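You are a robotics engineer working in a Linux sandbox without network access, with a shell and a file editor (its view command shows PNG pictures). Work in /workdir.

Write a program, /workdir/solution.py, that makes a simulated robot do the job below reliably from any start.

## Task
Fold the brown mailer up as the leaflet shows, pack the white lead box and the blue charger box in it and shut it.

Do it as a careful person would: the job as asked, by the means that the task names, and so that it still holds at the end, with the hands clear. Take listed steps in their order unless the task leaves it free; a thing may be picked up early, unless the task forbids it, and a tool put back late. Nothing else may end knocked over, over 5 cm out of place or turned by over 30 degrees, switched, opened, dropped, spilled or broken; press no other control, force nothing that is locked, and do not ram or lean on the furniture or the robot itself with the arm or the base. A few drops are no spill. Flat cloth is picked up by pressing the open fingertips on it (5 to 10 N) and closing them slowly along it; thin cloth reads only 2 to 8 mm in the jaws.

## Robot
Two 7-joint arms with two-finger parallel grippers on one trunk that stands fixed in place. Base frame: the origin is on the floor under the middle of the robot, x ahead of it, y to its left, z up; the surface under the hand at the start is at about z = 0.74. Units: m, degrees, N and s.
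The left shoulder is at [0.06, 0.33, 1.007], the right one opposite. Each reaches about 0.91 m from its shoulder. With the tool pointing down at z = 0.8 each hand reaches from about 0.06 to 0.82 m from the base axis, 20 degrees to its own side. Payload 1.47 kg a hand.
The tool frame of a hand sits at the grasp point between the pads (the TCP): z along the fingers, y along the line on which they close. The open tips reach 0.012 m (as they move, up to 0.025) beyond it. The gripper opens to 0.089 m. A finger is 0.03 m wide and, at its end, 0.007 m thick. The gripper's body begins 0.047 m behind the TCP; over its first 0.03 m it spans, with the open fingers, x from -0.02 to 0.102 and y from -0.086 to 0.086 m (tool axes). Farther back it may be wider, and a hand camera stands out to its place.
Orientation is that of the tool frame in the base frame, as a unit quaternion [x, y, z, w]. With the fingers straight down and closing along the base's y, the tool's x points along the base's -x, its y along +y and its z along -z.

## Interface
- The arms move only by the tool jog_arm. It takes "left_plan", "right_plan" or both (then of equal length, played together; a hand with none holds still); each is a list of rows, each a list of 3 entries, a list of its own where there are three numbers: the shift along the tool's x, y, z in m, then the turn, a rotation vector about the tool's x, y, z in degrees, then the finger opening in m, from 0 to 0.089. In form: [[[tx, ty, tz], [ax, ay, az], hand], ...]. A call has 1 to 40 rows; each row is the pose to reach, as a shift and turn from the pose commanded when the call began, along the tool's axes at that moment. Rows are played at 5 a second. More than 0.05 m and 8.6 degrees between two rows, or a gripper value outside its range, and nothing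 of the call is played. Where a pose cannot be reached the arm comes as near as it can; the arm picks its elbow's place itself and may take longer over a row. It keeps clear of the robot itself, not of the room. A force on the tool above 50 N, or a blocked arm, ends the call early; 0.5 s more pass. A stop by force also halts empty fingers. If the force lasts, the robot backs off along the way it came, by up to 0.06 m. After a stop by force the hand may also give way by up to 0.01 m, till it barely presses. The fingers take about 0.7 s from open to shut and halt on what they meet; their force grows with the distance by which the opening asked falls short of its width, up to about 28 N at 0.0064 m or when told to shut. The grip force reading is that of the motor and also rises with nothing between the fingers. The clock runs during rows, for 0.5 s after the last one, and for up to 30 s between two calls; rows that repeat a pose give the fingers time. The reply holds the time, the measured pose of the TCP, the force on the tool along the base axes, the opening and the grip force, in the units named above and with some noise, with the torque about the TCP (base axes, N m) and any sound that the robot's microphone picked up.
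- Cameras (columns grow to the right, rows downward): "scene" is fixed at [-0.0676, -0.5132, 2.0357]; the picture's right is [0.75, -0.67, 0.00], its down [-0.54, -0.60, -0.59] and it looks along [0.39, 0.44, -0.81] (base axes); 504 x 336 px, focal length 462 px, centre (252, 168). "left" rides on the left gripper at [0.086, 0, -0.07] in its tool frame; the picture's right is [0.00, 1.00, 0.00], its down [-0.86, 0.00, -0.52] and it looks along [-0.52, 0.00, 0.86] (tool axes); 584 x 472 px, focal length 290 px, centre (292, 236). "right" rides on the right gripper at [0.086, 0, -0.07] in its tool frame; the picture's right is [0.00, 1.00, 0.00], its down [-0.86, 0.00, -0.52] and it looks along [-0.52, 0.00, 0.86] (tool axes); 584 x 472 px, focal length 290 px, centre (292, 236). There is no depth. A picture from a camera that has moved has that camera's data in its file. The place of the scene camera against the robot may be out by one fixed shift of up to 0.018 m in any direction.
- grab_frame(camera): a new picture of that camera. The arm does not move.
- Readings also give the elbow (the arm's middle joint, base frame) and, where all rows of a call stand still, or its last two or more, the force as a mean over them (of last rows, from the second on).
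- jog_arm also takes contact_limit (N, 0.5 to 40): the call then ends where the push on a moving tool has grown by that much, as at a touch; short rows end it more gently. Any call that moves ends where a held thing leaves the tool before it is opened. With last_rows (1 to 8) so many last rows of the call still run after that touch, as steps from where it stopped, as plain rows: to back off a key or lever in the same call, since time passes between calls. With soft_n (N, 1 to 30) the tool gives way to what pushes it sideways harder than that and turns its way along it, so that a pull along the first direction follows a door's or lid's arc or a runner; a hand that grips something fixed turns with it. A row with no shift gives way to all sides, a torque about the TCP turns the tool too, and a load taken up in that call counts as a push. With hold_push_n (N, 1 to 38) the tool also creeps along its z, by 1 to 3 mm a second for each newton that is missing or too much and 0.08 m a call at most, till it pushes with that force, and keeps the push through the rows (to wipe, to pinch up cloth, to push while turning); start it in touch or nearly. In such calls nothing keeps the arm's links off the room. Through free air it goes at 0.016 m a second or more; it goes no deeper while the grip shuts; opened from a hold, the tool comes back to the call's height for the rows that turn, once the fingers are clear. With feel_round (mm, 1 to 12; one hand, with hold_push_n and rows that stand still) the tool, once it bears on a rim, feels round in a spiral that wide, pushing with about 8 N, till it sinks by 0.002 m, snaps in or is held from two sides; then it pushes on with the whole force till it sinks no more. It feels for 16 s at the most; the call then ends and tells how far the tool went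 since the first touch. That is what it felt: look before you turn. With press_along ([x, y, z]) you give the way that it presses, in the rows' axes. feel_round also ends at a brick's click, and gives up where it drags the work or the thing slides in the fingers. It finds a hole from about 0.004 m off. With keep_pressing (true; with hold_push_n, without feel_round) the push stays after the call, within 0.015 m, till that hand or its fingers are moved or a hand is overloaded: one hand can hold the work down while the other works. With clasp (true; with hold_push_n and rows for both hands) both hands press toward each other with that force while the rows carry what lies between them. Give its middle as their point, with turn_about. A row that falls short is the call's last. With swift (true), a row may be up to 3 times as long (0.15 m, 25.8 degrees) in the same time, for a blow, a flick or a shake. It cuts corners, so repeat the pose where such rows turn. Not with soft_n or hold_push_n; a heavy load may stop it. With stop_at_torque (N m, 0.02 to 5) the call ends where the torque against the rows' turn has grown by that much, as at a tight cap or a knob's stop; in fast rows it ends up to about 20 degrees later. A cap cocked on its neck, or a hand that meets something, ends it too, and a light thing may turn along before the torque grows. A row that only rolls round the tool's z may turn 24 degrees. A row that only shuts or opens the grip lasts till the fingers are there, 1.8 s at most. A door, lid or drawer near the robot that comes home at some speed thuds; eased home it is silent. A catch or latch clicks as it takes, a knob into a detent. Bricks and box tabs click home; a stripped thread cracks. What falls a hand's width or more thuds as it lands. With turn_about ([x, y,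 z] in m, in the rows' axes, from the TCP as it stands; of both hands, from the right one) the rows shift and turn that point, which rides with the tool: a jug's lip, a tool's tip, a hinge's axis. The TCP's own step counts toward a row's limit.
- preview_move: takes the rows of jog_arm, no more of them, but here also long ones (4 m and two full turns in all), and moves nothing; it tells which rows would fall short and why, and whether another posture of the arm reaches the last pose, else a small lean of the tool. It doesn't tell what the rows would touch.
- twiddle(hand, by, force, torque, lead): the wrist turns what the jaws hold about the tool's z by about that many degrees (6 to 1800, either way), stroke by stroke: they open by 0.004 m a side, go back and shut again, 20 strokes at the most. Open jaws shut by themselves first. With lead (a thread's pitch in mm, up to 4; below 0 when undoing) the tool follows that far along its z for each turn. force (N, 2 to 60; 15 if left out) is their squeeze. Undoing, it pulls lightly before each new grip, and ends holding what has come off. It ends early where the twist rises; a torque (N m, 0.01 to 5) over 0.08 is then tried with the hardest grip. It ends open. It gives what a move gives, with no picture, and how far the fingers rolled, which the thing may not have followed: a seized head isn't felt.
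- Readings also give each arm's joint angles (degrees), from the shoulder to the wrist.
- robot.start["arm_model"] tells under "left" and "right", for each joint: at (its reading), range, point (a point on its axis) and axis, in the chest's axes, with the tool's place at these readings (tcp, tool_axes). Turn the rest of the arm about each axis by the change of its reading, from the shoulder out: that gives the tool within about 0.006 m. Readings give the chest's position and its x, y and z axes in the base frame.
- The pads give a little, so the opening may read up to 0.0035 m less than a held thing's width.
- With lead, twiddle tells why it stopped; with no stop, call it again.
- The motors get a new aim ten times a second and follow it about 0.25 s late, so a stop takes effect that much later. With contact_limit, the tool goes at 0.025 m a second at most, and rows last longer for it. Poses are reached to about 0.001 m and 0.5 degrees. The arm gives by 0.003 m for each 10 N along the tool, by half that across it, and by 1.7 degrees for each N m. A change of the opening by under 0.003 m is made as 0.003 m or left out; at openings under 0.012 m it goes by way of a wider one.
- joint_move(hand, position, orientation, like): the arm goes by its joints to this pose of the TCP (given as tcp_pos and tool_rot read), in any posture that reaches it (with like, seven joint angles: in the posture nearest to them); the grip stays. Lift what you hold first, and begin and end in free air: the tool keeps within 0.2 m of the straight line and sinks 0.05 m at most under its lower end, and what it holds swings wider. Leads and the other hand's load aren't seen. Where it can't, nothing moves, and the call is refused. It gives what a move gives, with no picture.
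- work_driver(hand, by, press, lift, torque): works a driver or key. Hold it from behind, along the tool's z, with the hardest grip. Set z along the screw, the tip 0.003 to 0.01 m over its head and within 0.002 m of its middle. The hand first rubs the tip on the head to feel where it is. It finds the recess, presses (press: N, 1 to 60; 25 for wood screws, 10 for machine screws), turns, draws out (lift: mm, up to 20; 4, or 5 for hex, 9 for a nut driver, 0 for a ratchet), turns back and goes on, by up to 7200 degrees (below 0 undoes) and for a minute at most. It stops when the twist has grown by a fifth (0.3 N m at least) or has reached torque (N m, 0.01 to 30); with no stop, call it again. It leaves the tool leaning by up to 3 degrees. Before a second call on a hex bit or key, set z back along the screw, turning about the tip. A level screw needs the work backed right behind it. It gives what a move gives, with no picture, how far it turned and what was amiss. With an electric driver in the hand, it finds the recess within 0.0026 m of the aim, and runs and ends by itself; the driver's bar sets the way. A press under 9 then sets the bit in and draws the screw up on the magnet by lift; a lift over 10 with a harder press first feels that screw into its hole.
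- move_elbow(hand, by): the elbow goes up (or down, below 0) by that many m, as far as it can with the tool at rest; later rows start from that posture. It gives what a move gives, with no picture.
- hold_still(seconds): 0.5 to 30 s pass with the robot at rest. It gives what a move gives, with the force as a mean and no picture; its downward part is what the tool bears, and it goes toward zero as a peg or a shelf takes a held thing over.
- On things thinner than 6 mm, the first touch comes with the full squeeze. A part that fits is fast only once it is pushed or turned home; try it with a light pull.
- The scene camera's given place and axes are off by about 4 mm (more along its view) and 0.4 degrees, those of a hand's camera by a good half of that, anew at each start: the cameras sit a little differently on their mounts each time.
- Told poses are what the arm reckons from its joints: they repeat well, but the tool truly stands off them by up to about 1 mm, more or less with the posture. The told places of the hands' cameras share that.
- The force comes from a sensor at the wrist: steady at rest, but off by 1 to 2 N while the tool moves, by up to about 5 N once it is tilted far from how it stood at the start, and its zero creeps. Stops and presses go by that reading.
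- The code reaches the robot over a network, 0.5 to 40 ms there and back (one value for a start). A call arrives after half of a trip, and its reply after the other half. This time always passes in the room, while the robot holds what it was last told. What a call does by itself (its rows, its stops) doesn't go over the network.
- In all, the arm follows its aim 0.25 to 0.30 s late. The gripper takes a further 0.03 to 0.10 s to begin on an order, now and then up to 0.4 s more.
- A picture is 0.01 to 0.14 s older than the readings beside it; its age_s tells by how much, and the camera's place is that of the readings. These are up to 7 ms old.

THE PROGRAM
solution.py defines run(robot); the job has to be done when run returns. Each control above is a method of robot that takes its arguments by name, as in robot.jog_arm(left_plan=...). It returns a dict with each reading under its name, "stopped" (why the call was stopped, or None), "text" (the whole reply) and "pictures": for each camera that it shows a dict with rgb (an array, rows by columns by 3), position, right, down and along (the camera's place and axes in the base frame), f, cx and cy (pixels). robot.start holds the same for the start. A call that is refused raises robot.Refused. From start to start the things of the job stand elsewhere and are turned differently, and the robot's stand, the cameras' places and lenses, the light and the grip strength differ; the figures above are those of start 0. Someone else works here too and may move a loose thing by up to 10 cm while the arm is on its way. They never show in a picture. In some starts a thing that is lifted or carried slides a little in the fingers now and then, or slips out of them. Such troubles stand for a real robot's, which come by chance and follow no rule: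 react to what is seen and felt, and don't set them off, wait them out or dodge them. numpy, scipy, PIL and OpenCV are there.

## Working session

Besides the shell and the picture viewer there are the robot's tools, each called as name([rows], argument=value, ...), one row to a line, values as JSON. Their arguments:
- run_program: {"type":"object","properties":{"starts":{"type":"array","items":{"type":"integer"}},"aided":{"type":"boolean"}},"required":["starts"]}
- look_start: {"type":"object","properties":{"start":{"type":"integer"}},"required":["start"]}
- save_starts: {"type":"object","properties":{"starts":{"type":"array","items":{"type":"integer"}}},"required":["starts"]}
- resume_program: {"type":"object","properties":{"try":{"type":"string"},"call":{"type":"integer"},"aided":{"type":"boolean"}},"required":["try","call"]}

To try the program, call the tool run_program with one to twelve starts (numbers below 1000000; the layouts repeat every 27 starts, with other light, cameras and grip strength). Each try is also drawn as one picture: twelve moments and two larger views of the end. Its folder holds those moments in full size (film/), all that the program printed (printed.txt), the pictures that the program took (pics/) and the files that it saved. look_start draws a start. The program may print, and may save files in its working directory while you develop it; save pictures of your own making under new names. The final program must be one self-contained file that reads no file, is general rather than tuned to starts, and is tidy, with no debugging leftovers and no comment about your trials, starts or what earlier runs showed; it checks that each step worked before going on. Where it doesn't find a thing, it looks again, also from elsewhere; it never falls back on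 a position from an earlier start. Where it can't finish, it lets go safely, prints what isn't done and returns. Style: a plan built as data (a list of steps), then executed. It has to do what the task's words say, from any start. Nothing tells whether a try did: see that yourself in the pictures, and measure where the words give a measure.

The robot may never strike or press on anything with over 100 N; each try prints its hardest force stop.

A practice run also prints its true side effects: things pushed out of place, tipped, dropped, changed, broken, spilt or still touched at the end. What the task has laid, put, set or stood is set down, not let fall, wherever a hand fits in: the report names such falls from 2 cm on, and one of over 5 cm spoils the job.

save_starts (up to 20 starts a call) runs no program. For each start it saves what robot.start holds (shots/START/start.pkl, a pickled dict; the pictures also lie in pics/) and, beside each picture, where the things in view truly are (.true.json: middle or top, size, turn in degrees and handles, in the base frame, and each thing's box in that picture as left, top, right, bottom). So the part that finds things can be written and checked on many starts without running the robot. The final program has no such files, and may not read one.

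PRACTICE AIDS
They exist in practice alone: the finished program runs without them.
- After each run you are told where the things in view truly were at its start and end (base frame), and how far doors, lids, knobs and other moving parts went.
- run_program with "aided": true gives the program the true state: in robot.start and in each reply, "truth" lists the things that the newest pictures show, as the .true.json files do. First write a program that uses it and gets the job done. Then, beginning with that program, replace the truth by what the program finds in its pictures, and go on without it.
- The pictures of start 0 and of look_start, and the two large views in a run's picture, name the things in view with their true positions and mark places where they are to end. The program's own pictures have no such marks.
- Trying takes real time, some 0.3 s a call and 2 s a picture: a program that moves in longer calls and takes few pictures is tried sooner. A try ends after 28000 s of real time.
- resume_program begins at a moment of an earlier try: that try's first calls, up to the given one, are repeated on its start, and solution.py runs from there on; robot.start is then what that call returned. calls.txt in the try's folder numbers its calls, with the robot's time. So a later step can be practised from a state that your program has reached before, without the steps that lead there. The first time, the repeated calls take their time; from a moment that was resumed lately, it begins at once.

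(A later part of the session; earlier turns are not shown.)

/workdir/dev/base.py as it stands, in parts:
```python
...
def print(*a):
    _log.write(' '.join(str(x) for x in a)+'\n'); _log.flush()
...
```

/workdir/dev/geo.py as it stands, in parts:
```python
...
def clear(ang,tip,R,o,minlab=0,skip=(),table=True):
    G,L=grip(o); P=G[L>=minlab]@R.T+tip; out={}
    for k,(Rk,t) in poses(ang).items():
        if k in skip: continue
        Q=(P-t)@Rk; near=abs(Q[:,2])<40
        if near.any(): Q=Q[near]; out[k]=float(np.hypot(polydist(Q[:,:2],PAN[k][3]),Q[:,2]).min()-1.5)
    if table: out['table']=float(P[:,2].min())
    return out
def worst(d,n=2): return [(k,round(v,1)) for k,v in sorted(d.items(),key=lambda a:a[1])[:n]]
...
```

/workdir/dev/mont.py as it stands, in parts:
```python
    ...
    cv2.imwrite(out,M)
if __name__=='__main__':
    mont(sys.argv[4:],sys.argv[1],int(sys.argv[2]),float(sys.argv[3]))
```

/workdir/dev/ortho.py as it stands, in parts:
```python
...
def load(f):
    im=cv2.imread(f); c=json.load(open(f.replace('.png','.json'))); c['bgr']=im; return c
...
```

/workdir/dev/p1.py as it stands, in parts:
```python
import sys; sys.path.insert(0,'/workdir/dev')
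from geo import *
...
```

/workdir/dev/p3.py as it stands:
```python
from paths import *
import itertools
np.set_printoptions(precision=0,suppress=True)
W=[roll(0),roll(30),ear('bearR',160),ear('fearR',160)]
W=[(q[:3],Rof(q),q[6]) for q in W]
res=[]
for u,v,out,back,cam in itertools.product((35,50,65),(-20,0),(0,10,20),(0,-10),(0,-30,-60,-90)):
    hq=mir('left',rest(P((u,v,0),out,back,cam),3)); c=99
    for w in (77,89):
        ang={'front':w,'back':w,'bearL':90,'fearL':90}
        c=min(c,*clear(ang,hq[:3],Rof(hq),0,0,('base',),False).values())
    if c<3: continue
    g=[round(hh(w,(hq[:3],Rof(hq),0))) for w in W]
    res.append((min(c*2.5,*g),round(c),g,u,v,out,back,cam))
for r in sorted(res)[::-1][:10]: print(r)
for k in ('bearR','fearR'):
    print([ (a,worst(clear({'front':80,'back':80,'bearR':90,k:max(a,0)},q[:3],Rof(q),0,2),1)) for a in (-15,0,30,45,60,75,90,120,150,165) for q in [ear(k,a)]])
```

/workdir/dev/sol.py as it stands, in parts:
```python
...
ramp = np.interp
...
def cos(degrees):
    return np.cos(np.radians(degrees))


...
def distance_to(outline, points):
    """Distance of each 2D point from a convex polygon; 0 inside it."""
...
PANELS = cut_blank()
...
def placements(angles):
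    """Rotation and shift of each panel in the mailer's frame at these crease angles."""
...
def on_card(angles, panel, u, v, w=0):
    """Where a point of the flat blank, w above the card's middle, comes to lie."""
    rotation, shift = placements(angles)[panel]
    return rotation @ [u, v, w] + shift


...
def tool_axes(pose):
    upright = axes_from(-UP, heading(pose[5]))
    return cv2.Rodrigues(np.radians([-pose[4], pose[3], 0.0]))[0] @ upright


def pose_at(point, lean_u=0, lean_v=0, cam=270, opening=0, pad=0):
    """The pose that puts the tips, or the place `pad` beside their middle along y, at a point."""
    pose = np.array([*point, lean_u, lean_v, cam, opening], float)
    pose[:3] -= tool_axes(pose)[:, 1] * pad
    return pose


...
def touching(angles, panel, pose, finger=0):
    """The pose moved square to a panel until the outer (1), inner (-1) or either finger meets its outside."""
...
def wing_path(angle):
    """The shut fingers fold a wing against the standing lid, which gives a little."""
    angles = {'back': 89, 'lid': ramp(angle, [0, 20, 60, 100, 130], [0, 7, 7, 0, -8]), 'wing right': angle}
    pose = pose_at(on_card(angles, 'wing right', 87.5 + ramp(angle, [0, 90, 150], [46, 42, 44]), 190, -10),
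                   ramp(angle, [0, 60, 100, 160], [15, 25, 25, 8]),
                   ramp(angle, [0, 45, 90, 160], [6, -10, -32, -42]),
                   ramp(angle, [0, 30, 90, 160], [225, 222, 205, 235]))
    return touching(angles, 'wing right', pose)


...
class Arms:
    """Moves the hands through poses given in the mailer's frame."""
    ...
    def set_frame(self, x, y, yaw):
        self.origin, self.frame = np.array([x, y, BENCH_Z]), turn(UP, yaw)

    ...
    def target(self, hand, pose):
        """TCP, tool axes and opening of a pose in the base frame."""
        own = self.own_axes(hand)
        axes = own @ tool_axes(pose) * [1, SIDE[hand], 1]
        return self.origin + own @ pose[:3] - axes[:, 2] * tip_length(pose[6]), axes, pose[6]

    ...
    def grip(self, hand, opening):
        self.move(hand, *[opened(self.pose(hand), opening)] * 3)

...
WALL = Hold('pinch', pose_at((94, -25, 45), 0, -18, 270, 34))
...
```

```bash
cd /workdir && grep '^##' runs/074_start3/log.txt | cut -c4-120; dev/G 074_start3 11 12 140 | head -34
```

```text
0 find the mailer and the boxes @0 t22 [512. 141. -94.] 
1 make room on the right @18 t70 [512. 141. -94.] 
2 make room on the left @42 t100 [512. 141. -94.] 
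3 lay the blank square @64 t155 [433.   1. -91.] 
4 raise the front wall @90 t230 [435.   1. -90.] front=77
5 lift the back wall @123 t310 [428.   4. -92.] back=35
6 raise the back wall @158 t360 [430.   3. -92.] back=75
7 turn in the right ears @179 t440 [430.   3. -92.] front=71 back=64 fearR=85 bearR=85
8 turn in the left ears @208 t518 [430.   3. -92.] fearL=86 bearL=84
9 raise the left side @235 t572 [430.   3. -92.] outerL=51 topL=5 innerL=21
10 roll the left inner wall in @256 t649 [428.   4. -91.] front=90 back=85 lid=-5 fearL=90 bearL=90 outerL=90 topL=89
11 raise the right side @287 t726 [428.   3. -90.] back=88 lid=-1 innerR=21
!! Could not raise the right side: the outer right crease stands at -4 degrees
11 raise the right side @324 t776 [428.   2. -90.] fearR=86 outerR=90 innerR=24
12 roll the right inner wall in @344 t820 [428.   2. -90.] fearR=90 bearR=90 topR=89 innerR=91
13 pack the white lead box @361 t874 [428.   2. -90.] 
14 make room behind it @392 t890 [428.   2. -90.] 
15 pack the blue charger box @402 t932 [428.   2. -90.] 
16 turn in the right wing @427 t982 [429.   1. -90.] wingR=92
17 turn in the left wing @445 t1024 [428.   2. -89.] wingL=94
18 crease the tuck @463 t1059 [428.   2. -90.] tuck=54
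19 shut the lid @475 t1124 [428.   2. -89.] lid=91 tuck=88
!! The mailer is packed and shut.
== step 11 raise the right side from call 287
288 t652 r[100.1 -0.9 113.6] F[ 0 -0 -0] o62 lid=-2 bearR=82 AT[431 2 -88 0] 
292 t664 l[ 93.8 -25.3 109.7] F[ 0 0 -0] o34 
293 t667 l[ 94.6 -25 44.9] F[ 0 0 -0] o34 
294 t669 l[ 94.7 -24.8 44.7] F[ 0 1 -0] o10/28N back=88 AT[428 3 -90 0] 
295 t670 r[189.4 -49.9 244.9] F[ 0 -0 -0] o0/23N 
 >26 follow True sh0.92 err[ 1.4 -1.5 -0.1] 
300 t679 r[221.7 0.1 110.2] F[ 0 -0 0] o44 
302 t680 r[221.3 0.4 33.5] F[ 0 -0 0] o44 
303 t682 r[221.5 0.8 13.7] F[ 0 -1 -0] o44 
304 t684 r[221.4 -0.1 3.6] F[ 0 -1 1] o44 STOP 
305 t685 r[221 0.9 4.1] F[-0 -1 2] o44 
306 t687 r[211.1 0.8 3.9] F[ 2 -0 3] o44 
307 t695 r[193.6 0.5 40.8] F[8 0 3] o46/4N topR=14 innerR=16 AT[428 9 -90 0] 
308 t696 r[181.8 -0.2 62.3] F[ 0 -1 0] o44 topR=-2 innerR=9 AT[428 3 -90 0] 
309 t700 hold 
310 t702 r[217.4 -0.4 31.4] F[ 0 -0 -0] o44 
311 t709 r[ 33.2 -0.5 109.3] F[-0 -0 -0] o44 
312 t715 hold 
313 t718 r[141.8 -0.3 165.9] F[-0 -1 -0] o44 
316 t725 r[190 -50.5 244.2] F[ 0 -0 -0] o0/22N 
 >27 follow True sh0.98 err[ 1.4 0.4 -0.2] outerR=-4/0 topR=21/-2 innerR=3/21
## 11 raise the right side @287 t726 [428 3 -90] back=88 lid=-1 innerR=21
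## !! Could not raise the right side: the outer right crease stands at -4 degrees
319 t728 r[192.1 -50.1 244.5] F[-0 -1 0] o14 
320 t729 r[192.1 -50.1 244.4] F[-0 -1 0] o14 
322 t732 l[ 95.3 -25.3 44.9] F[ 0 0 -0] o34 
323 t733 l[ 95.2 -25.3 110.3] F[ 1 0 -0] o34 
== step 11 raise the right side from call 324
325 t737 l[ 93.7 -26 109.4] F[ 0 1 -0] o34 
326 t740 l[ 94.3 -25 44.8] F[ 0 1 -0] o34 
327 t742 l[ 94.3 -24.8 44.4] F[ 0 0 -0] o10/28N 
328 t743 r[190.1 -51.1 245.4] F[ 0 -1 -0] o0/22N 
 >28 follow True sh0.97 err[2.1 0.5 0.5] topR=20/-1 innerR=3/21
```

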